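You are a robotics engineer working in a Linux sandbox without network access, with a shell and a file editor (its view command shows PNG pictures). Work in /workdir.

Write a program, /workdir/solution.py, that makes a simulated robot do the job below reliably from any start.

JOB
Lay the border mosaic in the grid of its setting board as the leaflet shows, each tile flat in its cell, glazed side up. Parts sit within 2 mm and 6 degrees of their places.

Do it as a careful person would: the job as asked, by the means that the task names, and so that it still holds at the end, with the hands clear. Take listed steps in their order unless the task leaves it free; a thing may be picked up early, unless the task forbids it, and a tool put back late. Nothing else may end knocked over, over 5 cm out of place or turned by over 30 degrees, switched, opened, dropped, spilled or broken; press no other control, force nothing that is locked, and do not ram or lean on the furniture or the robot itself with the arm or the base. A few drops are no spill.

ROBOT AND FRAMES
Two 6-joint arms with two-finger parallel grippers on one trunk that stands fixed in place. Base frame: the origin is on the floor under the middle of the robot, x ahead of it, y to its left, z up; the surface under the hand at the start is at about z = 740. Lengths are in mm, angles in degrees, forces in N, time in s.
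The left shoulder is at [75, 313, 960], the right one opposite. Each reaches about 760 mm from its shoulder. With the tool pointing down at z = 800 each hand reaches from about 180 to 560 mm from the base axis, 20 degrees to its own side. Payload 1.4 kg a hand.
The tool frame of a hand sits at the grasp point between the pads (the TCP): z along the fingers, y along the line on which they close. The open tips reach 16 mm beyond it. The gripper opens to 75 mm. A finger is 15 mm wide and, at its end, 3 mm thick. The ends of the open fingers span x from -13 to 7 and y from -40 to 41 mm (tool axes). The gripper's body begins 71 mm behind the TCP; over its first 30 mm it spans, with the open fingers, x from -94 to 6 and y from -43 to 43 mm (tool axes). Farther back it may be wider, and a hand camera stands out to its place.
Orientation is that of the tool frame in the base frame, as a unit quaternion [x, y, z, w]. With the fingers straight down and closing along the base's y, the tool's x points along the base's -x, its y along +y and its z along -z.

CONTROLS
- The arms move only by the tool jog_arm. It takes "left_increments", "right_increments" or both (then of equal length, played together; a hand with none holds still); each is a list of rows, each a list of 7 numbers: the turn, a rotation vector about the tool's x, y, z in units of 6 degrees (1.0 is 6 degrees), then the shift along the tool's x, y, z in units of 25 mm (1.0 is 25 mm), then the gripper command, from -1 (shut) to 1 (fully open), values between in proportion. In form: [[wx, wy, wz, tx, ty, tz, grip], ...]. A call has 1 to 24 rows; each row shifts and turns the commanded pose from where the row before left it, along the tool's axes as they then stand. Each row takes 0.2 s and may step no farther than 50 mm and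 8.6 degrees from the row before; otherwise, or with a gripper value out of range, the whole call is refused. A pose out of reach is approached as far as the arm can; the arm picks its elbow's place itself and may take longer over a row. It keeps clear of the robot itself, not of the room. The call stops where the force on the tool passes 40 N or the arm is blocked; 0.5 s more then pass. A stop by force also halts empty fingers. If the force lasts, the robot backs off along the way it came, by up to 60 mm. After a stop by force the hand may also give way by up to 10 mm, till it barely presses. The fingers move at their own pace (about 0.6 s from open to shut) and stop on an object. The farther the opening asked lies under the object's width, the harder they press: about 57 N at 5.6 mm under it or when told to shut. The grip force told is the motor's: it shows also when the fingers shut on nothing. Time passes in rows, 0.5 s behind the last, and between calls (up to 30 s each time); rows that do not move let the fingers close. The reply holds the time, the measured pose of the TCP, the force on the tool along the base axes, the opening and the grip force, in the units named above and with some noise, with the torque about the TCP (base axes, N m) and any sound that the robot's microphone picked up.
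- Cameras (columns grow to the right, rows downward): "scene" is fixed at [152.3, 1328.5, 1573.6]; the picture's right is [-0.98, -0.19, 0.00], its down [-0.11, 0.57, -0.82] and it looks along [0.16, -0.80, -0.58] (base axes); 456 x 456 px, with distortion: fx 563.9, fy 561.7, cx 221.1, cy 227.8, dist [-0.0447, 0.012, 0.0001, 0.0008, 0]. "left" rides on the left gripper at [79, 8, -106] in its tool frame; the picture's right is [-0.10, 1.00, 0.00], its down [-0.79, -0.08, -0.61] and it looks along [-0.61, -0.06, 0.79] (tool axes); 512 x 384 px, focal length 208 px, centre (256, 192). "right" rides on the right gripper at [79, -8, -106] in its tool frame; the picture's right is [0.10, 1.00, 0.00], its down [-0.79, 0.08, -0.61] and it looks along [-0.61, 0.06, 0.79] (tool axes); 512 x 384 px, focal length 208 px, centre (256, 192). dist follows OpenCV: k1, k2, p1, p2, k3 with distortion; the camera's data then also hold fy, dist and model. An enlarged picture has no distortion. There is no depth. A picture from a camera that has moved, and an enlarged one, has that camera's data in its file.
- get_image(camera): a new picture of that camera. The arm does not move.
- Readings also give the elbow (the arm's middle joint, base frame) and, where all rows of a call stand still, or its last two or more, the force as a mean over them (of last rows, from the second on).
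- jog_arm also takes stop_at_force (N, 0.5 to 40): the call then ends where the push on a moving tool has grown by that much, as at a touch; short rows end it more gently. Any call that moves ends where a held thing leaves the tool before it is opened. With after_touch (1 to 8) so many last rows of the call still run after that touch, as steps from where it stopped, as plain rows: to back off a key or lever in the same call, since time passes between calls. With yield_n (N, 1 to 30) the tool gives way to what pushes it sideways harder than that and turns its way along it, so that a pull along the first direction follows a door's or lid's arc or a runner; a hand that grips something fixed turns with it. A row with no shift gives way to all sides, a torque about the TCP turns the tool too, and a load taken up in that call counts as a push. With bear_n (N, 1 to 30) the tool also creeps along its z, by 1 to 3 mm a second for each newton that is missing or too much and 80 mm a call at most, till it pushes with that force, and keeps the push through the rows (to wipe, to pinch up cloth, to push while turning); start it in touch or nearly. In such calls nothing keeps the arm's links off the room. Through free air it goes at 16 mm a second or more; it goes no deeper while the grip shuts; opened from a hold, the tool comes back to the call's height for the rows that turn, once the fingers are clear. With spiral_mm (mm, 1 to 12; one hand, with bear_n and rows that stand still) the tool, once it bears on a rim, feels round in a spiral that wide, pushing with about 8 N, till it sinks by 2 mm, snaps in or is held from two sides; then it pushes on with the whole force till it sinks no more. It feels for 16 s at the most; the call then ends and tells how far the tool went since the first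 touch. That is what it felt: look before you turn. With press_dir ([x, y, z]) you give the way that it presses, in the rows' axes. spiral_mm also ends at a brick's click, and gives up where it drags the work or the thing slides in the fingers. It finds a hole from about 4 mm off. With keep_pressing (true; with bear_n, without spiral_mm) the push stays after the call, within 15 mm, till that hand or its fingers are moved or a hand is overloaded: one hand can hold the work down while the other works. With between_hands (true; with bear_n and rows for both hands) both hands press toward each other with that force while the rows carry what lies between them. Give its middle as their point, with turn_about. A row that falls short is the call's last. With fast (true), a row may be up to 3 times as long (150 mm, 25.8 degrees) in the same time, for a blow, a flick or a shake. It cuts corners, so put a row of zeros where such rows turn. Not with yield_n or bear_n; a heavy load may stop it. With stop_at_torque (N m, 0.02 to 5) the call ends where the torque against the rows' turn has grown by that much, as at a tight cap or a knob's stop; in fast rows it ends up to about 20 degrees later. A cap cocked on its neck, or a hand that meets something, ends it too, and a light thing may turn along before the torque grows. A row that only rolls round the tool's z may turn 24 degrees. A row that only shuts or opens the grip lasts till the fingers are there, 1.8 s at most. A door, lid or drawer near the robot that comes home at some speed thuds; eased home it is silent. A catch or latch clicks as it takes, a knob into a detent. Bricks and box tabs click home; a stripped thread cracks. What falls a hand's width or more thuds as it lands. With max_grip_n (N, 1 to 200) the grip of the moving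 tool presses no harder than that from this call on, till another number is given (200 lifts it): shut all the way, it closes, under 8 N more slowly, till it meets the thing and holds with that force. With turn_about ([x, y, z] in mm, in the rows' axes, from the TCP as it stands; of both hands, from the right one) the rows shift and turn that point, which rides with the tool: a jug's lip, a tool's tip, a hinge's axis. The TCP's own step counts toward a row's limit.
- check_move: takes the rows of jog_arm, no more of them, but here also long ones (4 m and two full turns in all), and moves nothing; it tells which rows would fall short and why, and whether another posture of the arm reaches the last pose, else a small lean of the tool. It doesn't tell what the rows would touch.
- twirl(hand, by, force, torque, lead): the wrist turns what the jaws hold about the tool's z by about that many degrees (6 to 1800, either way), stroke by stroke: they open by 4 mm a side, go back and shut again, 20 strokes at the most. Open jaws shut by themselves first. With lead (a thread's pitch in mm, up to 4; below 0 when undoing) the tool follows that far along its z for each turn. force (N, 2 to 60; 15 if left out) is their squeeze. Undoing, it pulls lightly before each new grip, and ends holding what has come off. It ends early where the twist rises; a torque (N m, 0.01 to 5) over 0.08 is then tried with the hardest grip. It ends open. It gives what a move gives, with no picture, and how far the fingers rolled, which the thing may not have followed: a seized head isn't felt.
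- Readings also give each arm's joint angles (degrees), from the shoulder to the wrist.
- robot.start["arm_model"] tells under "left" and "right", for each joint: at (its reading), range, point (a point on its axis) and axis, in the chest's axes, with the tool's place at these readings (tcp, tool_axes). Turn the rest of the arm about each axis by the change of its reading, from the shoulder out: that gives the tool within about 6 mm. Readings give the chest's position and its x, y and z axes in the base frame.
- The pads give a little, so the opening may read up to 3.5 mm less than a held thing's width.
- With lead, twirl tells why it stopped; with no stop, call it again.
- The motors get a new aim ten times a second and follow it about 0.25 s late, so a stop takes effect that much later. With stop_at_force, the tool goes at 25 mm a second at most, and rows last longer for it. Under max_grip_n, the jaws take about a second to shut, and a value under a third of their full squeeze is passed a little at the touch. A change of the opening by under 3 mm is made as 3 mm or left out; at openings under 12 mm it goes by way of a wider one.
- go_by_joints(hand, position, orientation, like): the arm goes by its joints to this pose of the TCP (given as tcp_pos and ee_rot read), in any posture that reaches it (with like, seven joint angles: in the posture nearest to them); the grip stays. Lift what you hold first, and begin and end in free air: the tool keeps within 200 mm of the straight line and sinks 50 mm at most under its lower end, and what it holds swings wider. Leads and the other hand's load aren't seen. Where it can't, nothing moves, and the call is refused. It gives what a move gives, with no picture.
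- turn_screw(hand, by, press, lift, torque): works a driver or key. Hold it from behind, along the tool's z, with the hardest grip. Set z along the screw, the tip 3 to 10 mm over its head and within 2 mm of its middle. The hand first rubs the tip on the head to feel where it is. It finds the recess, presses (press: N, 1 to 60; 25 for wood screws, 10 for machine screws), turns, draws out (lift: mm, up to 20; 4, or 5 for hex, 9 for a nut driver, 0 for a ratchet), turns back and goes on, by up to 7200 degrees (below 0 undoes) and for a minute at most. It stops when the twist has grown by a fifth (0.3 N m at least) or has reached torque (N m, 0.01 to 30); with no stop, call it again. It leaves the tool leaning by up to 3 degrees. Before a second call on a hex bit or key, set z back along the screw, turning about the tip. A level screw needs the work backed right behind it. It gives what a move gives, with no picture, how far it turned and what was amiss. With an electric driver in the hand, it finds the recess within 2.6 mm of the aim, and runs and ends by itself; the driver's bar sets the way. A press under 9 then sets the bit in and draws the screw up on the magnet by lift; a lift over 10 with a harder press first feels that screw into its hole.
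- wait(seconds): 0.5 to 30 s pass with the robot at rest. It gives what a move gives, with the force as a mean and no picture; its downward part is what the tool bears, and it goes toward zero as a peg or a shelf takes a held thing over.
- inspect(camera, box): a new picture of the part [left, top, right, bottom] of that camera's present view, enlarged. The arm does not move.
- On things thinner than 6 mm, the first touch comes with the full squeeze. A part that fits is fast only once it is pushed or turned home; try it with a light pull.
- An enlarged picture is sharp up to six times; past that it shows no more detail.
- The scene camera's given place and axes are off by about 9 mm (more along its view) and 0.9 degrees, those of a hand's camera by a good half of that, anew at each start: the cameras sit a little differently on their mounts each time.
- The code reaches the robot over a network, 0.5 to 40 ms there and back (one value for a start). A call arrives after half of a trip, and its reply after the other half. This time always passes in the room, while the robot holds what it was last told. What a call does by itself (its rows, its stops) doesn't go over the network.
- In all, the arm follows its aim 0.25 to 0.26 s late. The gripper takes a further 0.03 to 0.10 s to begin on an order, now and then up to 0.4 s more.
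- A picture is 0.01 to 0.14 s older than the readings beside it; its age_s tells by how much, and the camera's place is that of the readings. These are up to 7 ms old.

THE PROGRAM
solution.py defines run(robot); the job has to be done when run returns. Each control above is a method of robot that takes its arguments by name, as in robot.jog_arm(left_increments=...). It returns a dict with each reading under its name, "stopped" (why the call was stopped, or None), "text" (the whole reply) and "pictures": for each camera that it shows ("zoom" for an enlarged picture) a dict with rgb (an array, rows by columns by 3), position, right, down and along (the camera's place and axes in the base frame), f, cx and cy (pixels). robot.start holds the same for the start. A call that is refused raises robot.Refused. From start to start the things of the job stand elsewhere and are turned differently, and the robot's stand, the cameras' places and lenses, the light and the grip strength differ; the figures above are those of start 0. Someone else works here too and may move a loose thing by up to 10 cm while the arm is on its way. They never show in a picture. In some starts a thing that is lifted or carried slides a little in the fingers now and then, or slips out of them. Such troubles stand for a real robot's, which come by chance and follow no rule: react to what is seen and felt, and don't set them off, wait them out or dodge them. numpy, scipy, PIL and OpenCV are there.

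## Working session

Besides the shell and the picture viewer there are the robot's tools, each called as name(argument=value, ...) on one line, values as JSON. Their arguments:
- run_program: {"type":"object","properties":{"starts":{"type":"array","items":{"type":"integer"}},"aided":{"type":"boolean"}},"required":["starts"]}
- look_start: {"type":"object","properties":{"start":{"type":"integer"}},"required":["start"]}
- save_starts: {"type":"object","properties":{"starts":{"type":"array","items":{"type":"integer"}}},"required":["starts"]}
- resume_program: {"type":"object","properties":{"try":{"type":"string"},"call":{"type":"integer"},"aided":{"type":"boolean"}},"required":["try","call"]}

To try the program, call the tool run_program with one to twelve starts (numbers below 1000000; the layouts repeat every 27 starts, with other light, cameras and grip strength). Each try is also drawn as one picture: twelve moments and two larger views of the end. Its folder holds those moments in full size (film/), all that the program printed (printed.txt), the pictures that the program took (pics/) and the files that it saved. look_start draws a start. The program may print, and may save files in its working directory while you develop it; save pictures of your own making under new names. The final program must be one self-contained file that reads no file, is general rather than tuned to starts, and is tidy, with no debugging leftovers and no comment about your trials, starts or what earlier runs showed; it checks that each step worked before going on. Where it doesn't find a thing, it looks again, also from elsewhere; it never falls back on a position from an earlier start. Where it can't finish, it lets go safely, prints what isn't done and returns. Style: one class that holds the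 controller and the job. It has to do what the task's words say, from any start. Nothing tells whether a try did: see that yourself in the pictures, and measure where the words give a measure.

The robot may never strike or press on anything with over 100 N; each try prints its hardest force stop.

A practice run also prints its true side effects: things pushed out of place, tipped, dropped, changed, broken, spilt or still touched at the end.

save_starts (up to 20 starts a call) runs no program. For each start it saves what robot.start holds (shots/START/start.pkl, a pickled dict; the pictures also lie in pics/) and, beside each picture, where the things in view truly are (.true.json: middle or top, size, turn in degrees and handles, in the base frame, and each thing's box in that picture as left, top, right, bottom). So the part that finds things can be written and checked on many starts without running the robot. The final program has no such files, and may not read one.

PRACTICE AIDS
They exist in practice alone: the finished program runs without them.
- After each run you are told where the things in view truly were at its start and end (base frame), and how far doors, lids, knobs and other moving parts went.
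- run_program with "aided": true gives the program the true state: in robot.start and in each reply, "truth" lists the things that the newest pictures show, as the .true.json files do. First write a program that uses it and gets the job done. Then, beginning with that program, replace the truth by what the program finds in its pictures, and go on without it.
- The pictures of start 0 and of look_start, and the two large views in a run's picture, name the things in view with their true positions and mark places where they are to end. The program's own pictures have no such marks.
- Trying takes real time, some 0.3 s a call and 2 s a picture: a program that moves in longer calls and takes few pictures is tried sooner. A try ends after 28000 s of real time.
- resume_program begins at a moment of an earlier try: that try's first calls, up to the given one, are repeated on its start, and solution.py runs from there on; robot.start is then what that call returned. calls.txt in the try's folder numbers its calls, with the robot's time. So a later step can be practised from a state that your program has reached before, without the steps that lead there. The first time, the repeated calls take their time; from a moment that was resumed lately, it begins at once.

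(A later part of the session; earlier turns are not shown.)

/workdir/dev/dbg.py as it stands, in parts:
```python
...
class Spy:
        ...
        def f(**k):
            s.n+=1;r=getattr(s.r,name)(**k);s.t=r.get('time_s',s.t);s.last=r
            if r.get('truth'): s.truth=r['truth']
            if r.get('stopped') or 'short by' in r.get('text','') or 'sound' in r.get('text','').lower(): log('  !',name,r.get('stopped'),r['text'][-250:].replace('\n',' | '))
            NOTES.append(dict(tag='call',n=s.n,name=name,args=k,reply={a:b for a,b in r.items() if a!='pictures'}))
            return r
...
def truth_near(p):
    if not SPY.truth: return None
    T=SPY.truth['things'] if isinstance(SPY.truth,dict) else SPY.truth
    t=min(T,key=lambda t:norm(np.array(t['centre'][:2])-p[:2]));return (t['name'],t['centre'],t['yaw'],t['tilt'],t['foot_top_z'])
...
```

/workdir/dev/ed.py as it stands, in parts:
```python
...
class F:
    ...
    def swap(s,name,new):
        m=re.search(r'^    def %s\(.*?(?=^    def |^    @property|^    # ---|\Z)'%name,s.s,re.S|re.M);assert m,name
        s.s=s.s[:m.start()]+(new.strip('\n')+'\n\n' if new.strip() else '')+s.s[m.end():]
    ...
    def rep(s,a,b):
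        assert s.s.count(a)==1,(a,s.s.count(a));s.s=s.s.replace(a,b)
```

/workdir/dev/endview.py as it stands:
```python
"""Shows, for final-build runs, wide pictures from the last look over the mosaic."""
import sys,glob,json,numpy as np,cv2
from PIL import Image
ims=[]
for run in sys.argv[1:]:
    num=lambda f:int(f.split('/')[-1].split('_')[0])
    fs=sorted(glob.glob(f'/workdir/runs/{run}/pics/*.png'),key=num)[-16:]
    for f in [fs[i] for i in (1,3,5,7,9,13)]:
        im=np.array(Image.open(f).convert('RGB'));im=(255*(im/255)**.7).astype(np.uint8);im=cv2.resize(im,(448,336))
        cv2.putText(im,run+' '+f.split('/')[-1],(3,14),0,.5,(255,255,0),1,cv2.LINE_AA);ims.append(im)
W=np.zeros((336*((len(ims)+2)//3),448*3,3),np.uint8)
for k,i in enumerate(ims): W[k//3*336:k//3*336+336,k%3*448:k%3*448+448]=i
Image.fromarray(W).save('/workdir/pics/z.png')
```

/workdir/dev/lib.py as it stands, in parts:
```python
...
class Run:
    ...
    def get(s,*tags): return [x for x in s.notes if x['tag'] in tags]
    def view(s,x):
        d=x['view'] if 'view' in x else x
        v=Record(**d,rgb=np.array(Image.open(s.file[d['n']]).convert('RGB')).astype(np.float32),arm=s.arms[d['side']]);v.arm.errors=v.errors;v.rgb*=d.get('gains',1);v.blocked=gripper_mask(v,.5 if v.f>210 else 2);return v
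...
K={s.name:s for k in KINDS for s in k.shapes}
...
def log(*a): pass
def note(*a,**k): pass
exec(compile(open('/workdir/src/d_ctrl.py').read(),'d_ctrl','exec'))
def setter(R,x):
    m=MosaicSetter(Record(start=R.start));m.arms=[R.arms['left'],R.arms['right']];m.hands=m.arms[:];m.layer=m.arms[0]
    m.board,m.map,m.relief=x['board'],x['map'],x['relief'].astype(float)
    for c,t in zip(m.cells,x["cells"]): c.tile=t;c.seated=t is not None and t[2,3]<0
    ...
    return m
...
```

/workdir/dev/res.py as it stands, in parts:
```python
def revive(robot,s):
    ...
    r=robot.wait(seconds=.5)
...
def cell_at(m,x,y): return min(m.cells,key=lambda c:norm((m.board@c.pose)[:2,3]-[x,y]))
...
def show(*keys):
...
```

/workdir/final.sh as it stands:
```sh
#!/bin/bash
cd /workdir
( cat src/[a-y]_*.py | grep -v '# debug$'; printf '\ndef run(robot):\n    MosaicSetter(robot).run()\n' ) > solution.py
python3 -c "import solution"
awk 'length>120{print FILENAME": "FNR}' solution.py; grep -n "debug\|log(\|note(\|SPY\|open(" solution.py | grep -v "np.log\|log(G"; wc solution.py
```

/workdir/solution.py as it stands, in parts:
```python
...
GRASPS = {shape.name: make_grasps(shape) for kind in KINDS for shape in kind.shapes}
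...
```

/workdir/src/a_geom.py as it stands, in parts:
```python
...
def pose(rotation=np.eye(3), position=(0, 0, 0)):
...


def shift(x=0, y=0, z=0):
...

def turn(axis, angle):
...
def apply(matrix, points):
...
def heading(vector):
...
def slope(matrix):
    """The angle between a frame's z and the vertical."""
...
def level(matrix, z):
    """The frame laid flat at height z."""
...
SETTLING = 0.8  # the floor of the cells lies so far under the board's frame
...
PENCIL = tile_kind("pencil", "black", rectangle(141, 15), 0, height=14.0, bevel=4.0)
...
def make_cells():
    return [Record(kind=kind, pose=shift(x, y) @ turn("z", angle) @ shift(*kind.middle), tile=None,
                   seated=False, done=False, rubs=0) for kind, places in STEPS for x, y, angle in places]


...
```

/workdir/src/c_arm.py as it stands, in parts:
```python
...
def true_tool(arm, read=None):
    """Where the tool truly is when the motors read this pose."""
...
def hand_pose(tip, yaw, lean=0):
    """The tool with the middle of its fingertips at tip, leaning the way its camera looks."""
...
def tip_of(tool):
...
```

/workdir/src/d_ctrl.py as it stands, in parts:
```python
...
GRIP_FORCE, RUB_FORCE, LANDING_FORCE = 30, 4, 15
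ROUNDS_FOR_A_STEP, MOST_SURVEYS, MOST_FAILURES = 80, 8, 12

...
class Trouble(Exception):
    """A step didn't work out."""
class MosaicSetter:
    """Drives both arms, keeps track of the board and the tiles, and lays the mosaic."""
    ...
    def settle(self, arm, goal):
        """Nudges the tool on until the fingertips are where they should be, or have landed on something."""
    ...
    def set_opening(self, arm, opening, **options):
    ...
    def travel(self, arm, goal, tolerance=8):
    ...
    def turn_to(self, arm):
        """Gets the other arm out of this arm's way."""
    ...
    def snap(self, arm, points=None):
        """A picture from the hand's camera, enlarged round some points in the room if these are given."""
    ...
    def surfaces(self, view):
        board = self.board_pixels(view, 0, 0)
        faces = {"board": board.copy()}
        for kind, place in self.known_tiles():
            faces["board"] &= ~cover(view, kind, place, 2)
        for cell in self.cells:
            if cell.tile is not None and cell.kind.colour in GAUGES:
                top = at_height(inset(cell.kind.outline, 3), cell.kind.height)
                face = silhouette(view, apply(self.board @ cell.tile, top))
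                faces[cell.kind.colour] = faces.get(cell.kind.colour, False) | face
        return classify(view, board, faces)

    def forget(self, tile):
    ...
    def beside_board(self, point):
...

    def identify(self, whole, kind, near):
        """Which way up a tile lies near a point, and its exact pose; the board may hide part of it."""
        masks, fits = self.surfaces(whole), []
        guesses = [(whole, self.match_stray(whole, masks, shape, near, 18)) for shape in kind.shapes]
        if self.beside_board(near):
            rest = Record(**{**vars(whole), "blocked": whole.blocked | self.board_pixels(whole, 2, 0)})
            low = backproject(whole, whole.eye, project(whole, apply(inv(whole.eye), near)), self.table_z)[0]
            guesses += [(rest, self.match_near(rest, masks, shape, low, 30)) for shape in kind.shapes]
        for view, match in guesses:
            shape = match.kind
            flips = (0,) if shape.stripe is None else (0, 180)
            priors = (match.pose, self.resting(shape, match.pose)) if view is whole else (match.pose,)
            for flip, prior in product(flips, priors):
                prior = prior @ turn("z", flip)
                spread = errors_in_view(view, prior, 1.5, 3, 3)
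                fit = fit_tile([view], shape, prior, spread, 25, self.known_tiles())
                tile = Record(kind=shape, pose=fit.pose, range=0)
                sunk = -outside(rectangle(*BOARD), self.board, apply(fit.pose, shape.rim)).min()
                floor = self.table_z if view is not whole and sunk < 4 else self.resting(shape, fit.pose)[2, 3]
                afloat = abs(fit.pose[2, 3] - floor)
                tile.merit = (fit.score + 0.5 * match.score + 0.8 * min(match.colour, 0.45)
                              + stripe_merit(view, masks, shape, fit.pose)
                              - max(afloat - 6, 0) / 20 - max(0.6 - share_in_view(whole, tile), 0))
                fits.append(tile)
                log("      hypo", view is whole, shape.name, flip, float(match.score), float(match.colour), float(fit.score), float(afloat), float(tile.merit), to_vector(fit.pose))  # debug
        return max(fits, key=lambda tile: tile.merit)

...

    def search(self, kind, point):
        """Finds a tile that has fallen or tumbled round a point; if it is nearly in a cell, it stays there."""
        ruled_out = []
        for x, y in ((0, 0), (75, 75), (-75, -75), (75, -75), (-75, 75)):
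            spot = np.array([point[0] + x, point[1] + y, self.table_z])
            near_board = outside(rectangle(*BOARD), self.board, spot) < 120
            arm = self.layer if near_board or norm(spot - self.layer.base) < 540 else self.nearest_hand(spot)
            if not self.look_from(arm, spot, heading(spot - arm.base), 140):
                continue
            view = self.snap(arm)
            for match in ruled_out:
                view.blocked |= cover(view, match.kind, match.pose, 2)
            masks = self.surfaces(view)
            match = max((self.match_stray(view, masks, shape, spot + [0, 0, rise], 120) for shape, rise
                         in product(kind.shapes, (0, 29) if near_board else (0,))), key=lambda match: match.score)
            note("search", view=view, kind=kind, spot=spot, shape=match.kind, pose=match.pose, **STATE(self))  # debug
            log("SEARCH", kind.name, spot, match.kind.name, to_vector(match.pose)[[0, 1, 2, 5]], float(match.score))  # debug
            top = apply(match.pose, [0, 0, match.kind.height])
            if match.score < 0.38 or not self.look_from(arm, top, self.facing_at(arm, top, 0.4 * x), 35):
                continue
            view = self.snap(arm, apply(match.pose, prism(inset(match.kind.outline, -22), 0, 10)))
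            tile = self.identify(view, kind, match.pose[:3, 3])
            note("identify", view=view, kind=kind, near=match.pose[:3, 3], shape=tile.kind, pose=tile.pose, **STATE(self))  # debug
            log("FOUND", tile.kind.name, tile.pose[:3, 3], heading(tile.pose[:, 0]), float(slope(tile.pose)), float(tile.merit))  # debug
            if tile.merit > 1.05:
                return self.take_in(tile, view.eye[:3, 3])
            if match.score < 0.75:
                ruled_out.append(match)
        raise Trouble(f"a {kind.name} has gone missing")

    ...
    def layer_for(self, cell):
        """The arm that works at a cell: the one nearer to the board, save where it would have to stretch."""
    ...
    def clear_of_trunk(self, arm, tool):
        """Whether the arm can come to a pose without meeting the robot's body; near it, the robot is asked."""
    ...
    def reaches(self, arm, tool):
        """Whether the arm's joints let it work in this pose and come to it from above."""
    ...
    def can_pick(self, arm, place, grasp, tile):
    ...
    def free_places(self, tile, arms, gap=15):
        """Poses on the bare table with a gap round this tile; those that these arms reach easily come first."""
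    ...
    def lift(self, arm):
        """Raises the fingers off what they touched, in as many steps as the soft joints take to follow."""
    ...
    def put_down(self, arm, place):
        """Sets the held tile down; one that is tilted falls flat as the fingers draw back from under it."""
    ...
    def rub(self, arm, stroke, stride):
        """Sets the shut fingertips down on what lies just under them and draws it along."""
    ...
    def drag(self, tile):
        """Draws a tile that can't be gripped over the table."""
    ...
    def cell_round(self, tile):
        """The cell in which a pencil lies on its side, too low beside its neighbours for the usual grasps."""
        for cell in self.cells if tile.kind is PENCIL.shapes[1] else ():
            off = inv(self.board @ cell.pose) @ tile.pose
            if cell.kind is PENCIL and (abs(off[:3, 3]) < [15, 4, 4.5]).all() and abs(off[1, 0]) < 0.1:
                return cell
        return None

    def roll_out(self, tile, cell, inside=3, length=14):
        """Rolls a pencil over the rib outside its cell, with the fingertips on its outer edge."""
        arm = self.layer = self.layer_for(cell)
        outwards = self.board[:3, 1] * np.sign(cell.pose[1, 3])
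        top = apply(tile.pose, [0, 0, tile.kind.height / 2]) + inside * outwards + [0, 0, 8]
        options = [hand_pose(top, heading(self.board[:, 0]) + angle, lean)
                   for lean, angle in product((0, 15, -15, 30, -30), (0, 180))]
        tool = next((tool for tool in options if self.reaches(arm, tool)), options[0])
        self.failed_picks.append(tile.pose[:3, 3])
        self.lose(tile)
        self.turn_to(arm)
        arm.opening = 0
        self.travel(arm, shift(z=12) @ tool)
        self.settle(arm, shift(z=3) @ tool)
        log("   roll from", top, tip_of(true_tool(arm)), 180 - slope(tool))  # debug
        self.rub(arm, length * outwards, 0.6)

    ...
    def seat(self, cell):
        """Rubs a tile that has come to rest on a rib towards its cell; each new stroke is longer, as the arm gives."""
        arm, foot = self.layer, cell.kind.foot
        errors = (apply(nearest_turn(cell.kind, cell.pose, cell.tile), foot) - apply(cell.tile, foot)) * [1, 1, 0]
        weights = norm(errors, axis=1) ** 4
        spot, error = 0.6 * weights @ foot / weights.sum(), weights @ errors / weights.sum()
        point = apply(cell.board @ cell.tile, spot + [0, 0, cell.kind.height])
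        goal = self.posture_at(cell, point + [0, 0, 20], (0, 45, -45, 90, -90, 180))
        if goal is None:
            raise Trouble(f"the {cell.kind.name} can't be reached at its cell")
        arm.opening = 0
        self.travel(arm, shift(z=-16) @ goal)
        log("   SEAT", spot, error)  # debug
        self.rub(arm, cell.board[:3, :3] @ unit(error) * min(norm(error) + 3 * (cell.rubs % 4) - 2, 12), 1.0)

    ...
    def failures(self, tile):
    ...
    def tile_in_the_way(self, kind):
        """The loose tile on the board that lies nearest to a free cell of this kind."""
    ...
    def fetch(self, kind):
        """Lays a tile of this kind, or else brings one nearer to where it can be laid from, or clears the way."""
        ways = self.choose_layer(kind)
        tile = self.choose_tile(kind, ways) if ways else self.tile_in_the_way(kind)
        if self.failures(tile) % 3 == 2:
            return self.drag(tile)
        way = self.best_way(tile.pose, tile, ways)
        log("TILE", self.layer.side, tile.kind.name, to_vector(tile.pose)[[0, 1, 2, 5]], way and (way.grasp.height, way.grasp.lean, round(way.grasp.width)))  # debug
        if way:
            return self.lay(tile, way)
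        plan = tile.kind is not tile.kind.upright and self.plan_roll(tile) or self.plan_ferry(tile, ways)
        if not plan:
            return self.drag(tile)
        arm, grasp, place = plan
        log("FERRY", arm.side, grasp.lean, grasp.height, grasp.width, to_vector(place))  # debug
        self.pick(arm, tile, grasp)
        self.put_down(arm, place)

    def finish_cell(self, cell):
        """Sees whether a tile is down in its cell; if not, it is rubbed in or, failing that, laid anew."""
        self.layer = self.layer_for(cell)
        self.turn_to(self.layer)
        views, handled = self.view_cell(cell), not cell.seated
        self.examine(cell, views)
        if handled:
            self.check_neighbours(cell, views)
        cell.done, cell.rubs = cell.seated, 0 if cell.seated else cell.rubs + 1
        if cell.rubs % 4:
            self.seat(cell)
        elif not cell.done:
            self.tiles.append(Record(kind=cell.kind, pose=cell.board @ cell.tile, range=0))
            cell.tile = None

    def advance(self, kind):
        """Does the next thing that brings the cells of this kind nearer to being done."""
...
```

```bash
cd /workdir && python3 - <<'EOF'
exec(open('/workdir/dev/ed.py').read())
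with F('src/d_ctrl.py') as f:
    f.swap('roll_out','''    def roll_out(self, tile, cell):
        """Rolls a pencil on to the rib outside its cell with the fingertips, so that it can be gripped again."""
        arm = self.layer = self.layer_for(cell)
        outwards = self.board[:3, 1] * np.sign(cell.pose[1, 3])
        top = apply(tile.pose, [0, 0, tile.kind.height / 2]) + 3 * outwards + [0, 0, 8]
        options = [hand_pose(top, heading(self.board[:, 0]) + angle, lean)
                   for lean, angle in product((0, 15, -15, 30, -30), (0, 180))]
        tool = next((tool for tool in options if self.reaches(arm, tool) and self.clear_of_trunk(arm, tool)), None)
        if tool is None:
            return self.drag(tile)
        self.failed_picks.append(tile.pose[:3, 3])
        self.turn_to(arm)
        arm.opening = 0
        self.travel(arm, shift(z=12) @ tool)
        self.settle(arm, shift(z=3) @ tool)
        log("   roll from", top, tip_of(true_tool(arm)), 180 - slope(tool))  # debug
        self.forget(tile)
        cell.tile, cell.rubs = cell.pose, RUBS_IN_A_ROW
        self.rub(arm, 14 * outwards, 0.6)
''')
    f.rep('''        if self.failures(tile) % 3 == 2:
            return self.drag(tile)
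''','''        if self.failures(tile) % 3 == 2:
            return self.drag(tile)
''')
    f.rep('''else self.tile_in_the_way(kind)
''','''else self.tile_in_the_way(kind)
        cell = self.cell_round(tile)
        if cell and self.failures(tile) % 6 < 5:
            return self.roll_out(tile, cell)
''')
    f.rep("if cell.kind is PENCIL and (abs(off","if cell.kind is PENCIL and cell.tile is None and (abs(off")
    f.rep("ROUNDS_FOR_A_STEP, MOST_SURVEYS, MOST_FAILURES = 80, 8, 12","ROUNDS_FOR_A_STEP, MOST_SURVEYS, MOST_FAILURES, RUBS_IN_A_ROW = 80, 8, 12, 3")
    f.rep("        if cell.rubs % 4:\n","        if cell.rubs % (RUBS_IN_A_ROW + 1):\n")
    f.rep("3 * (cell.rubs % 4) - 2, 12), 1.0)","3 * strokes - 2, 12), 1.0)")
    f.rep("        arm, foot = self.layer, cell.kind.foot\n","        arm, foot, strokes = self.layer, cell.kind.foot, cell.rubs % (RUBS_IN_A_ROW + 1)\n")
    f.rep("(abs(off[:3, 3]) < [15, 4, 4.5]).all() and abs(off[1, 0]) < 0.1:","(abs(np.r_[off[:3, 3], off[1, 0]]) < [15, 4, 4.5, 0.1]).all():")
    f.rep('''        for cell in self.cells if tile.kind is PENCIL.shapes[1] else ():
            off = inv(self.board @ cell.pose) @ tile.pose
            if cell.kind is PENCIL and cell.tile is None and (abs(np.r_[off[:3, 3], off[1, 0]]) < [15, 4, 4.5, 0.1]).all():
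                return cell
''','''        for cell in self.cells:
            if cell.tile is None and cell.kind is PENCIL and tile.kind is PENCIL.shapes[1]:
                off = inv(self.board @ cell.pose) @ tile.pose
                if (abs(off[:3, 3]) < [15, 4, 4.5]).all() and abs(off[1, 0]) < 0.1:
                    return cell
''')
EOF
cat > dev/e43.py <<'EOF'
def main(robot):
    t0=time.time()
    m=revive(robot,156);c=cell_at(m,499,121);c.seated=c.done=False
    while not c.done and time.time()-t0<230:
        try: m.advance(PENCIL)
        except (Trouble,robot.Refused) as e: pass
        log('TRUTH',truth_near(np.array([499,121])))
    show('TR','roll','LAID','TILE','FERRY','DRAG','SEAT','gripped','FOUND','RELEASE','!')
EOF
./build.sh dev/res.py dev/e43.py; cat dev/t42.py | cut -c1-220; head -12 dev/lib.py | cut -c1-200
```

```text
exec(open('/workdir/dev/lib.py').read())
R=Run(sys.argv[1]);ns=[int(a) for a in sys.argv[2:]];ims=[]
for x in R.get('search','identify'):
    if x['n'] in ns:
        m=setter(R,x);v=R.view(x);ims+=[label(bright(v.rgb),x['n']),paint(m.surfaces(v))]
grid(ims,2)
import glob,pickle,json,time,sys
for f in sorted(glob.glob('/workdir/src/[a-c]_*.py')): exec(compile(open(f).read(),f,'exec'))
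np.set_printoptions(precision=2,suppress=True,linewidth=200)
def mkview(c): return Record(rgb=c['rgb'].astype(np.float32),f=c['f'],centre=np.array([c['cx'],c['cy']]),read=camera_pose(c))
from PIL import Image
class Run:
    def __init__(s,name):
        s.dir=glob.glob(f'/workdir/runs/{name}')[0];d=pickle.load(open(s.dir+'/notes.pkl','rb'));s.start=d['start'];s.notes=d['notes']
        fs=sorted([f for f in glob.glob(s.dir+'/pics/*.png') if not f.split('/')[-1].startswith('000')],key=lambda f:int(f.split('/')[-1].split('_')[0]))
        s.file=dict(zip([x['n'] for x in s.notes if x['tag']=='call' and x['name'] in('get_image','inspect')],fs))
        for p in s.start['pictures'].values(): p['rgb']=np.zeros((384,512,3),np.uint8)
        s.arms={k:make_arm(s.start,k) for k in('left','right')}
```

resume_program(try="050_start156", call=1727, aided=true)

```text
start 156: the program ran to its end; ended at 2100 s after 86 calls; force stops 0; side effects: none; picture: runs/054_start156/film.png
truly, at the start (base frame, mm): wide bar tile middle [304.0, 194.0, 745.0], turned -117.0 degrees; lozenge tile middle [723.0, -241.0, 745.0], turned -7.0 degrees; narrow bar tile middle [500.0, 432.0, 745.0], turned 105.0 degrees; narrow bar tile middle [389.0, -327.0, 745.0], turned 49.0 degrees; corner tile middle [339.0, -190.0, 745.0], turned 75.0 degrees; corner tile middle [387.0, -250.0, 745.0], turned -135.0 degrees; corner tile middle [455.0, 272.0, 745.0], turned -116.0 degrees; corner tile middle [577.0, 389.0, 745.0], turned 171.0 degrees; pencil tile middle [335.0, -61.0, 747.0], turned -60.0 degrees; pencil tile middle [569.0, -34.0, 747.0], turned -76.0 degrees; wide bar tile middle [365.0, 340.0, 745.0], turned -102.0 degrees; lozenge tile middle [671.0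, 538.0, 745.0], turned -110.0 degrees; narrow bar tile middle [611.0, 117.0, 745.0], turned -60.0 degrees; narrow bar tile middle [428.0, -171.0, 745.0], turned -76.0 degrees; corner tile middle [678.0, 378.0, 745.0], turned -140.0 degrees; corner tile middle [543.0, -163.0, 745.0], turned -66.0 degrees
truly, at the end (base frame, mm): wide bar tile middle [458.0, 178.0, 767.0], turned 90.0 degrees; lozenge tile middle [458.0, -15.0, 767.0], turned -91.0 degrees; narrow bar tile middle [458.0, 79.0, 767.0], turned 90.0 degrees; narrow bar tile middle [459.0, -82.0, 767.0], turned 90.0 degrees; corner tile middle [441.0, -35.0, 767.0], turned 90.0 degrees; corner tile middle [475.0, 4.0, 767.0], turned -90.0 degrees; corner tile middle [441.0, 145.0, 767.0], turned 90.0 degrees; corner tile middle [474.0, 106.0, 767.0], turned -90.0 degrees; pencil tile middle [499.0, -20.0, 769.0], turned 90.0 degrees; pencil tile middle [499.0, 121.0, 768.0], turned 90.0 degrees; wide bar tile middle [458.0, 37.0, 767.0], turned -90.0 degrees; lozenge tile middle [458.0, 127.0, 767.0], turned -90.0 degrees; narrow bar tile middle [458.0, 60.0, 767.0], turned -90.0 degrees; narrow bar tile middle [458.0, -62.0, 767.0], turned 89.0 degrees; corner tile middle [474.0, 146.0, 767.0], turned -90.0 degrees; corner tile middle [441.0, 107.0, 767.0], turned 90.0 degrees
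  10 1956.6 LAID pencil on its side [  -0.24   -2.15   -0.12   -0.73  -28.72 -177.4 ] [-2.94 -1.72  2.7   1.48] 0.59
  10 1956.6 TROUBLE Trouble the pencil has fallen on its side
  10 1956.6 TRUTH ('pencil tile', [498.0, 121.0, 769.0], 90.0, 75, [762.0, 777.0])
  13 1968.2    roll from [490.34 122.02 777.72] [489.61 121.89 780.59] 0.00
  22 1988.0 TRUTH ('pencil tile', [498.0, 121.0, 769.0], 90.0, 75, [762.0, 777.0])
  31 1996.1 LAID pencil on its side [   0.16    0.53    2.46   -0.31   -1.7  -179.91] [2.09 2.56 2.83 2.35] 0.53
  31 1996.1 TROUBLE Trouble the pencil has fallen on its side
  31 1996.1 TRUTH ('pencil tile', [498.0, 121.0, 769.0], 90.0, 75, [762.0, 777.0])
  34 2008.3    roll from [492.08 122.   780.4 ] [491.83 122.46 783.85] 0.00
  42 2026.7 TRUTH ('pencil tile', [499.0, 121.0, 768.0], 90.0, 88, [762.0, 775.0])
  51 2034.6 LAID pencil on its side [  -0.16   -1.3    -0.84   -0.37  -12.92 -179.44] [-2.13 -1.55  0.45 -0.13] 0.63
  51 2034.6 TROUBLE Trouble the pencil has fallen on its side
  51 2034.6 TRUTH ('pencil tile', [499.0, 121.0, 768.0], 90.0, 88, [762.0, 775.0])
  55 2047.4    roll from [491.13 122.69 777.25] [491.33 122.36 780.14] 0.00
  60 2059.8 TRUTH ('pencil tile', [499.0, 121.0, 768.0], 90.0, 88, [762.0, 774.0])
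  68 2066.8 LAID pencil on its side [  -1.11   -1.24   -0.72   -0.39  -12.73 -179.42] [-2.01 -1.4   0.58 -0.04] 0.64
  68 2066.8 TROUBLE Trouble the pencil has fallen on its side
  68 2066.8 TRUTH ('pencil tile', [499.0, 121.0, 768.0], 90.0, 88, [762.0, 774.0])
  73 2080.2    roll from [490.9  123.14 777.46] [491.28 122.95 781.19] 0.00
  78 2092.6 TRUTH ('pencil tile', [499.0, 121.0, 768.0], 90.0, 88, [762.0, 774.0])
  86 2099.6 LAID pencil on its side [   0.22   -1.25   -0.85   -0.27  -12.57 -179.49] [-2.03 -1.61  0.34 -0.08] 0.62
  86 2099.6 TROUBLE Trouble the pencil has fallen on its side
  86 2099.6 TRUTH ('pencil tile', [499.0, 121.0, 768.0], 90.0, 88, [762.0, 774.0])
calls 86 sim 2099.6 real 232 cpu 35
```

```bash
cd /workdir; grep -E "roll|touch|rub to" runs/054_start156/log.txt | cut -c1-120; cat dev/t35.py | cut -c1-240; grep -n "def setter" -A10 dev/lib.py | cut -c1-240
```

```text
  13 1968.2    roll from [490.34 122.02 777.72] [489.61 121.89 780.59] 0.00
  14 1970.3    touch [490.33 121.85 774.8 ] [-0.3, -0.1, 5.7]
  15 1972.5    touch [490.45 121.98 774.6 ] [1.3, -0.7, 5.6]
  17 1979.4    rub to [503.5  123.25 761.53] [-3.5, -0.3, 8.0]
  18 1981.5    rub to [503.38 122.18 761.85] [-5.7, 2.8, 4.9]
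  19 1983.7    rub to [503.77 122.02 761.67] [-5.7, 2.3, 5.2]
  20 1985.6    rub to [505.76 122.21 761.69] [-5.7, 2.5, 6.0]
  34 2008.3    roll from [492.08 122.   780.4 ] [491.83 122.46 783.85] 0.00
  35 2010.5    touch [492.35 121.69 774.29] [1.9, -0.6, 5.6]
  36 2012.6    touch [492.34 121.89 774.19] [3.0, -1.4, 6.3]
  38 2019.5    rub to [503.77 122.21 761.8 ] [-5.9, 1.1, 4.5]
  39 2022.1    rub to [504.35 121.92 762.  ] [-5.5, 1.2, 4.8]
  40 2024.4    rub to [506.78 122.25 761.85] [-6.0, 1.1, 5.4]
  55 2047.4    roll from [491.13 122.69 777.25] [491.33 122.36 780.14] 0.00
  56 2049.6    touch [491.43 122.55 773.67] [1.0, 0.1, 5.5]
  57 2051.7    touch [491.45 122.95 773.52] [0.6, -0.4, 6.2]
  59 2058.6    rub to [507.02 121.85 762.14] [-5.1, 2.2, 3.8]
  73 2080.2    roll from [490.9  123.14 777.46] [491.28 122.95 781.19] 0.00
  74 2082.4    touch [491.2  122.93 773.9 ] [2.1, -1.9, 5.2]
  75 2084.5    touch [491.33 123.16 773.8 ] [1.7, -2.4, 6.3]
  77 2091.4    rub to [506.73 122.43 768.66] [-4.4, 1.5, 0.2]
exec(open('/workdir/dev/lib.py').read())
R=Run(sys.argv[1]);ns=[int(a) for a in sys.argv[2:]];ims=[]
for x in R.get('load','locate','match','observe','search','identify'):
    if x['n'] in ns:
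        v=R.view(x);im=bright(v.rgb)
        if x['tag']=='load': draw_tile(im,v,K[x['kind']],inv(true_mount(v.arm))@x['fit'])
        elif x['tag']=='observe':
            for k,p,s,c in x['found']: draw_tile(im,v,K[k],inv(v.eye)@p)
        else: draw_tile(im,v,K[x.get('shape',x['kind'])],inv(v.eye)@x.get('fit',x.get('pose')))
        ims.append(label(im,f"{x['tag']} {x['n']}"))
grid(ims,2 if len(ims)<7 else 3)
46:def setter(R,x):
47-    m=MosaicSetter(Record(start=R.start));m.arms=[R.arms['left'],R.arms['right']];m.hands=m.arms[:];m.layer=m.arms[0]
48-    m.board,m.map,m.relief=x['board'],x['map'],x['relief'].astype(float)
49-    for c,t in zip(m.cells,x["cells"]): c.tile=t;c.seated=t is not None and t[2,3]<0
50-    m.tiles=[Record(kind=K[k],pose=p,range=300) for k,p in x['tiles']]
51-    for a,c in zip(m.arms,x['colours']): a.table_colour=c
52-    return m
53-import io,zlib
54-class _U(pickle.Unpickler):
55-    def find_class(s,mod,name): return super().find_class(mod,name)
56-    def persistent_load(s,p): return K[p[1]] if p[0]=='shape' else GRASPS[p[1]][p[2]]
```

```bash
cd /workdir && cat > /tmp/r.py <<'EOF'
exec(open('/workdir/dev/lib.py').read())
def log(*a): pass
new=MosaicSetter.identify
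import re,textwrap
src=open('/tmp/src_v14/d_ctrl.py').read();a=src.index('    def identify(');b=src.index('    def search(')
exec(textwrap.dedent(src[a:b]));old=identify
t0=time.time()
for d in sorted(glob.glob('/workdir/runs/0[2-4]*/notes.pkl'),reverse=True):
    try: R=Run(d.split('/')[-2]);X=R.get('identify')
    except Exception as e: continue
    for x in X[:4]:
        try:
            m=setter(R,x)
            if not m.beside_board(x['near']): continue
            v=R.view(x);o=old(m,v,K[x['kind']],x['near']);n=new(m,v,K[x['kind']],x['near'])
            print(d.split('/')[-2],x['n'],o.kind.name,round(o.merit,2),round(o.pose[2,3]),'|',n.kind.name,round(n.merit,2),(n.pose-o.pose)[:3,3],flush=True)
        except Exception as e: print('err',repr(e)[:80],flush=True)
    if time.time()-t0>200: break
EOF
(timeout 230 python3 /tmp/r.py > /tmp/r.out 2>&1 &) ; cat > dev/e44.py <<'EOF'
def main(robot):
    t0=time.time()
    m=revive(robot,156);c=cell_at(m,499,121);c.seated=c.done=False;arm=m.layer
    try: m.finish_cell(c)
    except Trouble as e: pass
    t=m.tiles[0];p=t.pose[:3,3].copy()
    frame=level(c.board@c.pose,m.board[2,3]-.8);out=np.sign(c.pose[1,3])
    def pinch(tilt,h):
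        opts=[frame@shift(0,out/2,h)@turn('x',-tilt*out)@hand_pose([0,0,0],yaw,lean) for lean,yaw in product((0,15,-15,30,-30),(0,180))]
        tool=next((o for o in opts if m.reaches(arm,o)),None)
        if tool is None: log('TR no reach');return
        arm.opening=23;m.travel(arm,shift(z=14)@tool);m.settle(arm,shift(z=5)@tool);m.settle(arm,tool)
        log('pinch at',apply(inv(frame),tip_of(true_tool(arm))),out,float(180-slope(true_tool(arm))),arm.push)
        m.set_opening(arm,0,max_grip_n=GRIP_FORCE);w=arm.width;m.lift(arm);log('pinched',w,arm.width)
        m.snap(arm);log('TRUTH',truth_near(np.array([499,121])));return arm.width>8
    def roll(inside,length):
        top=apply(frame,[0,inside*out,13.5]);o=frame[:3,1]*out
        tool=next(q for q in [hand_pose(top,heading(m.board[:,0])+a,l) for l,a in product((0,15,-15,30,-30),(0,180))] if m.reaches(arm,q))
        arm.opening=0;m.travel(arm,shift(z=12)@tool);m.settle(arm,shift(z=3)@tool);log('roll',inside)
        m.rub(arm,length*o,.8);m.set_opening(arm,60);m.snap(arm);T=truth_near(np.array([499,121]));log('TRUTH',T);return T[3]<50
    for f,a in((pinch,(22,8)),(roll,(-7,20)),(pinch,(20,6.5)),(roll,(-2,16))):
        if time.time()-t0>140: break
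        try:
            if f(*a): break
        except Trouble as e: log('TROUBLE',e)
    show('TR','roll','pinch','rub to','touch','!')
EOF
./build.sh dev/res.py dev/e44.py
```

```text
(no output)
```

resume_program(try="050_start156", call=1727, aided=true)

```text
start 156: the program ran to its end; ended at 1978 s after 23 calls; force stops 0; side effects: mosaic liner2 is still touched; picture: runs/055_start156/film.png
truly, at the start (base frame, mm): wide bar tile middle [304.0, 194.0, 745.0], turned -117.0 degrees; lozenge tile middle [723.0, -241.0, 745.0], turned -7.0 degrees; narrow bar tile middle [500.0, 432.0, 745.0], turned 105.0 degrees; narrow bar tile middle [389.0, -327.0, 745.0], turned 49.0 degrees; corner tile middle [339.0, -190.0, 745.0], turned 75.0 degrees; corner tile middle [387.0, -250.0, 745.0], turned -135.0 degrees; corner tile middle [455.0, 272.0, 745.0], turned -116.0 degrees; corner tile middle [577.0, 389.0, 745.0], turned 171.0 degrees; pencil tile middle [335.0, -61.0, 747.0], turned -60.0 degrees; pencil tile middle [569.0, -34.0, 747.0], turned -76.0 degrees; wide bar tile middle [365.0, 340.0, 745.0], turned -102.0 degrees; lozenge tile middle [671.0, 538.0, 745.0], turned -110.0 degrees; narrow bar tile middle [611.0, 117.0, 745.0], turned -60.0 degrees; narrow bar tile middle [428.0, -171.0, 745.0], turned -76.0 degrees; corner tile middle [678.0, 378.0, 745.0], turned -140.0 degrees; corner tile middle [543.0, -163.0, 745.0], turned -66.0 degrees
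truly, at the end (base frame, mm): wide bar tile middle [457.0, 178.0, 767.0], turned 90.0 degrees; lozenge tile middle [458.0, -15.0, 767.0], turned -91.0 degrees; narrow bar tile middle [457.0, 79.0, 767.0], turned 90.0 degrees; narrow bar tile middle [458.0, -82.0, 767.0], turned 90.0 degrees; corner tile middle [441.0, -35.0, 767.0], turned 90.0 degrees; corner tile middle [475.0, 4.0, 767.0], turned -90.0 degrees; corner tile middle [441.0, 145.0, 767.0], turned 90.0 degrees; corner tile middle [474.0, 106.0, 767.0], turned -90.0 degrees; pencil tile middle [499.0, -20.0, 769.0], turned 90.0 degrees; pencil tile middle [499.0, 122.0, 801.0], turned 90.0 degrees; wide bar tile middle [458.0, 37.0, 767.0], turned -90.0 degrees; lozenge tile middle [458.0, 125.0, 767.0], turned -90.0 degrees; narrow bar tile middle [457.0, 60.0, 767.0], turned -90.0 degrees; narrow bar tile middle [458.0, -62.0, 767.0], turned 89.0 degrees; corner tile middle [474.0, 146.0, 767.0], turned -90.0 degrees; corner tile middle [441.0, 107.0, 767.0], turned 90.0 degrees
  18 1973.9 pinch at [0.92 0.78 9.26] 1.00 37.46 2.80
  21 1977.4 pinched 12.90 12.90
  23 1978.4 TRUTH ('pencil tile', [499.0, 122.0, 801.0], 90.0, 73, [792.0, 811.0])
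calls 23 sim 1978.4 real 45 cpu 7
```

```bash
cd /workdir && ./final.sh; cat /tmp/r.out | cut -c1-150
```

```text
  2136  13693 113303 solution.py
037_start42 1331 pencil on its side 1.31 740 | pencil on its side 1.31 [0. 0. 0.]
037_start42 1489 pencil on its side 1.21 737 | pencil on its side 1.21 [0. 0. 0.]
028_start30 707 wide bar upside down 1.6 740 | wide bar upside down 1.6 [-0.  0.  0.]
027_start28 951 narrow bar 1.39 736 | narrow bar 1.39 [0. 0. 0.]
025_start12 2189 pencil 1.33 759 | pencil 1.33 [0. 0. 0.]
```

```bash
cd /workdir && python3 - <<'EOF'
exec(open('/workdir/dev/ed.py').read())
with F('src/d_ctrl.py') as f:
    f.swap('roll_out','''    def pinch_out(self, tile, cell):
        """Takes a pencil out of its cell to the table; the hand tilts outwards, so one fingertip enters the joint."""
        arm = self.layer = self.layer_for(cell)
        outwards, board = np.sign(cell.pose[1, 3]), self.board if cell.board is None else cell.board
        middle = level(board @ cell.pose, self.board[2, 3] - SETTLING) @ shift(0, outwards / 2, 8)
        tools = (middle @ turn("x", -22 * outwards) @ hand_pose([0, 0, 0], yaw, lean)
                 for lean, yaw in product((0, 15, -15, 30, -30), (0, 180)))
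        tool = next((tool for tool in tools if self.reaches(arm, tool) and self.clear_of_trunk(arm, tool)), None)
        grasp = max(GRASPS[tile.kind.name], key=lambda grasp: 3 * grasp.height - grasp.cost)
        place = next((place for place in self.free_places(tile, [arm]) if self.can_pick(arm, place, grasp, tile)), None)
        if tool is None or place is None:
            return self.drag(tile)
        self.failed_picks.append(tile.pose[:3, 3])
        self.turn_to(arm)
        arm.opening = 23
        self.travel(arm, shift(z=14) @ tool)
        self.settle(arm, shift(z=5) @ tool)
        self.settle(arm, tool)
        self.set_opening(arm, 0, max_grip_n=GRIP_FORCE)
        self.lift(arm)
        self.forget(tile)
        log("   pinched", arm.width)  # debug
        if arm.width < 8:
            cell.tile = cell.pose
            raise Trouble("the pencil on its side didn't come out of its cell")
        arm.load = Record(kind=tile.kind, grasp=grasp, origin=place)
        self.put_down(arm, place)
''')
    f.rep('''        cell = self.cell_round(tile)
        if cell and self.failures(tile) % 6 < 5:
            return self.roll_out(tile, cell)
        if self.failures(tile) % 3 == 2:
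            return self.drag(tile)
''','''        if self.failures(tile) % 3 == 2:
            return self.drag(tile)
        cell = self.cell_round(tile)
        if cell:
            return self.pinch_out(tile, cell)
''')
    f.rep("ROUNDS_FOR_A_STEP, MOST_SURVEYS, MOST_FAILURES, RUBS_IN_A_ROW = 80, 8, 12, 3","ROUNDS_FOR_A_STEP, MOST_SURVEYS, MOST_FAILURES = 80, 8, 12")
    f.rep("        if cell.rubs % (RUBS_IN_A_ROW + 1):\n","        if cell.rubs % 4:\n")
    f.rep("3 * strokes - 2, 12), 1.0)","3 * (cell.rubs % 4) - 2, 12), 1.0)")
    f.rep("        arm, foot, strokes = self.layer, cell.kind.foot, cell.rubs % (RUBS_IN_A_ROW + 1)\n","        arm, foot = self.layer, cell.kind.foot\n")
with F('src/a_geom.py') as f:
    f.rep("@ shift(*kind.middle), tile=None,\n","@ shift(*kind.middle), tile=None, board=None,\n")
EOF
sed -i 's/<230/<400/; s/.roll.,/"pinch","SEARCH",/' dev/e43.py
./final.sh; python3 -m pyflakes solution.py; cp solution.py /tmp/final_v15.py; cp -r src /tmp/src_v15; diff /tmp/final_v14.py solution.py | grep -c '^[<>]'; ./build.sh dev/res.py dev/e43.py
```

```text
  2144  13740 113760 solution.py
78
python3.13: No module named pyflakes
```

resume_program(try="050_start156", call=1727, aided=true)

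```text
start 156: the program ran to its end; ended at 2270 s after 302 calls; force stops 0; side effects: none; picture: runs/056_start156/film.png
truly, at the start (base frame, mm): wide bar tile middle [304.0, 194.0, 745.0], turned -117.0 degrees; lozenge tile middle [723.0, -241.0, 745.0], turned -7.0 degrees; narrow bar tile middle [500.0, 432.0, 745.0], turned 105.0 degrees; narrow bar tile middle [389.0, -327.0, 745.0], turned 49.0 degrees; corner tile middle [339.0, -190.0, 745.0], turned 75.0 degrees; corner tile middle [387.0, -250.0, 745.0], turned -135.0 degrees; corner tile middle [455.0, 272.0, 745.0], turned -116.0 degrees; corner tile middle [577.0, 389.0, 745.0], turned 171.0 degrees; pencil tile middle [335.0, -61.0, 747.0], turned -60.0 degrees; pencil tile middle [569.0, -34.0, 747.0], turned -76.0 degrees; wide bar tile middle [365.0, 340.0, 745.0], turned -102.0 degrees; lozenge tile middle [671.0, 538.0, 745.0], turned -110.0 degrees; narrow bar tile middle [611.0, 117.0, 745.0], turned -60.0 degrees; narrow bar tile middle [428.0, -171.0, 745.0], turned -76.0 degrees; corner tile middle [678.0, 378.0, 745.0], turned -140.0 degrees; corner tile middle [543.0, -163.0, 745.0], turned -66.0 degrees
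truly, at the end (base frame, mm): wide bar tile middle [457.0, 178.0, 767.0], turned 90.0 degrees; lozenge tile middle [458.0, -15.0, 767.0], turned -90.0 degrees; narrow bar tile middle [457.0, 79.0, 767.0], turned 90.0 degrees; narrow bar tile middle [458.0, -82.0, 767.0], turned 90.0 degrees; corner tile middle [441.0, -35.0, 767.0], turned 90.0 degrees; corner tile middle [475.0, 4.0, 767.0], turned -90.0 degrees; corner tile middle [441.0, 145.0, 767.0], turned 90.0 degrees; corner tile middle [474.0, 106.0, 767.0], turned -90.0 degrees; pencil tile middle [499.0, -21.0, 769.0], turned 90.0 degrees; pencil tile middle [499.0, 120.0, 769.0], turned 90.0 degrees; wide bar tile middle [457.0, 37.0, 767.0], turned -90.0 degrees; lozenge tile middle [458.0, 126.0, 767.0], turned -90.0 degrees; narrow bar tile middle [457.0, 60.0, 767.0], turned -90.0 degrees; narrow bar tile middle [458.0, -62.0, 767.0], turned 89.0 degrees; corner tile middle [474.0, 146.0, 767.0], turned -90.0 degrees; corner tile middle [441.0, 107.0, 767.0], turned 90.0 degrees
n about the tool's z of: [210.0, -
  23 1980.5 TROUBLE Trouble a pencil on its side slipped out of the fingers
  23 1980.5 TRUTH ('corner tile', [474.0, 106.0, 767.0], -90.0, 0, [762.0, 773.0])
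  27 1986.3 SEARCH pencil [458.31 146.36 741.63] pencil upside down [447.13 142.3  773.83 108.29] 0.63
  30 1990.3 FOUND pencil upside down [445.33 143.37 775.17] 107.42 2.69 1.32
  30 1990.3 TRUTH ('corner tile', [474.0, 106.0, 767.0], -90.0, 0, [762.0, 773.0])
  30 1990.3 TILE left pencil upside down [445.   143.31 775.16 107.42] None
  30 1990.3 FERRY left 0 8.50 12.00 [ 387.58  251.04  744.65   10.93  -71.36 -147.62]
  39 2004.1    gripped 11.20 of 12.00 [-0.76  0.58  0.31  0.02  0.23 -0.1 ]
  48 2020.2 TRUTH ('corner tile', [474.0, 106.0, 767.0], -90.0, 0, [762.0, 773.0])
  51 2024.0 SEARCH pencil [387.58 251.04 741.63] pencil [386.08 257.04 741.63  19.49] 0.90
  54 2027.9 FOUND pencil on its side [388.89 255.68 738.87] -161.42 8.15 1.50
  54 2027.9 TRUTH ('corner tile', [474.0, 106.0, 767.0], -90.0, 0, [762.0, 773.0])
  54 2027.9 TILE left pencil on its side [ 387.59  256.68  741.63 -161.42] None
  54 2027.9 FERRY left 0 6.50 14.00 [ 387.58  261.04  747.72   13.45  -82.19 -141.23]
  64 2045.3    gripped 13.10 of 14.00 [-0.19 -0.4  -0.46 -0.08 -0.13 -0.09]
  73 2060.5 TRUTH ('corner tile', [474.0, 106.0, 767.0], -90.0, 0, [762.0, 773.0])
  76 2064.5 SEARCH pencil [387.58 261.04 741.63] pencil [390.91 254.75 741.63  19.49] 0.92
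  79 2068.4 FOUND pencil on its side [390.46 252.78 742.3 ] -160.60 1.40 1.42
  79 2068.4 TRUTH ('corner tile', [474.0, 106.0, 767.0], -90.0, 0, [762.0, 773.0])
  79 2068.4 TILE left pencil on its side [ 390.61  252.84  741.63 -160.6 ] None
  79 2068.4 FERRY left 0 6.50 14.00 [ 387.58  251.04  747.72   13.98  -81.82 -140.58]
  92 2088.4    gripped 13.10 of 14.00 [-0.66 -0.32 -0.77  0.04 -0.24  0.11]
 102 2106.1 TRUTH ('corner tile', [474.0, 106.0, 767.0], -90.0, 0, [762.0, 773.0])
 105 2110.1 SEARCH pencil [387.58 251.04 741.63] pencil [387.58 257.04 741.63  19.49] 0.91
 108 2114.0 FOUND pencil [386.87 256.13 734.19] 20.14 2.10 1.30
 108 2114.0 TRUTH ('corner tile', [474.0, 106.0, 767.0], -90.0, 0, [762.0, 773.0])
 108 2114.0 TILE left pencil [384.46 256.42 741.63  20.14] (6.5, 0, 12)
 116 2127.0    gripped 11.10 of 12.00 [ 0.05  0.41  0.16 -0.02  0.1   0.2 ]
 300 2268.2    RELEASE 2 [ 0.57  0.07  5.58  0.22 -0.03  0.12]
 302 2270.4 TRUTH ('pencil tile', [499.0, 120.0, 769.0], 90.0, 0, [762.0, 776.0])
calls 302 sim 2270.4 real 452 cpu 41
```

```bash
cd /workdir && cp /tmp/final_v15.py solution.py; cat /tmp/r.out | cut -c1-150; python3 dev/endview.py 050_start24 050_start26
```

```text
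037_start42 1331 pencil on its side 1.31 740 | pencil on its side 1.31 [0. 0. 0.]
037_start42 1489 pencil on its side 1.21 737 | pencil on its side 1.21 [0. 0. 0.]
028_start30 707 wide bar upside down 1.6 740 | wide bar upside down 1.6 [-0.  0.  0.]
027_start28 951 narrow bar 1.39 736 | narrow bar 1.39 [0. 0. 0.]
025_start12 2189 pencil 1.33 759 | pencil 1.33 [0. 0. 0.]
```

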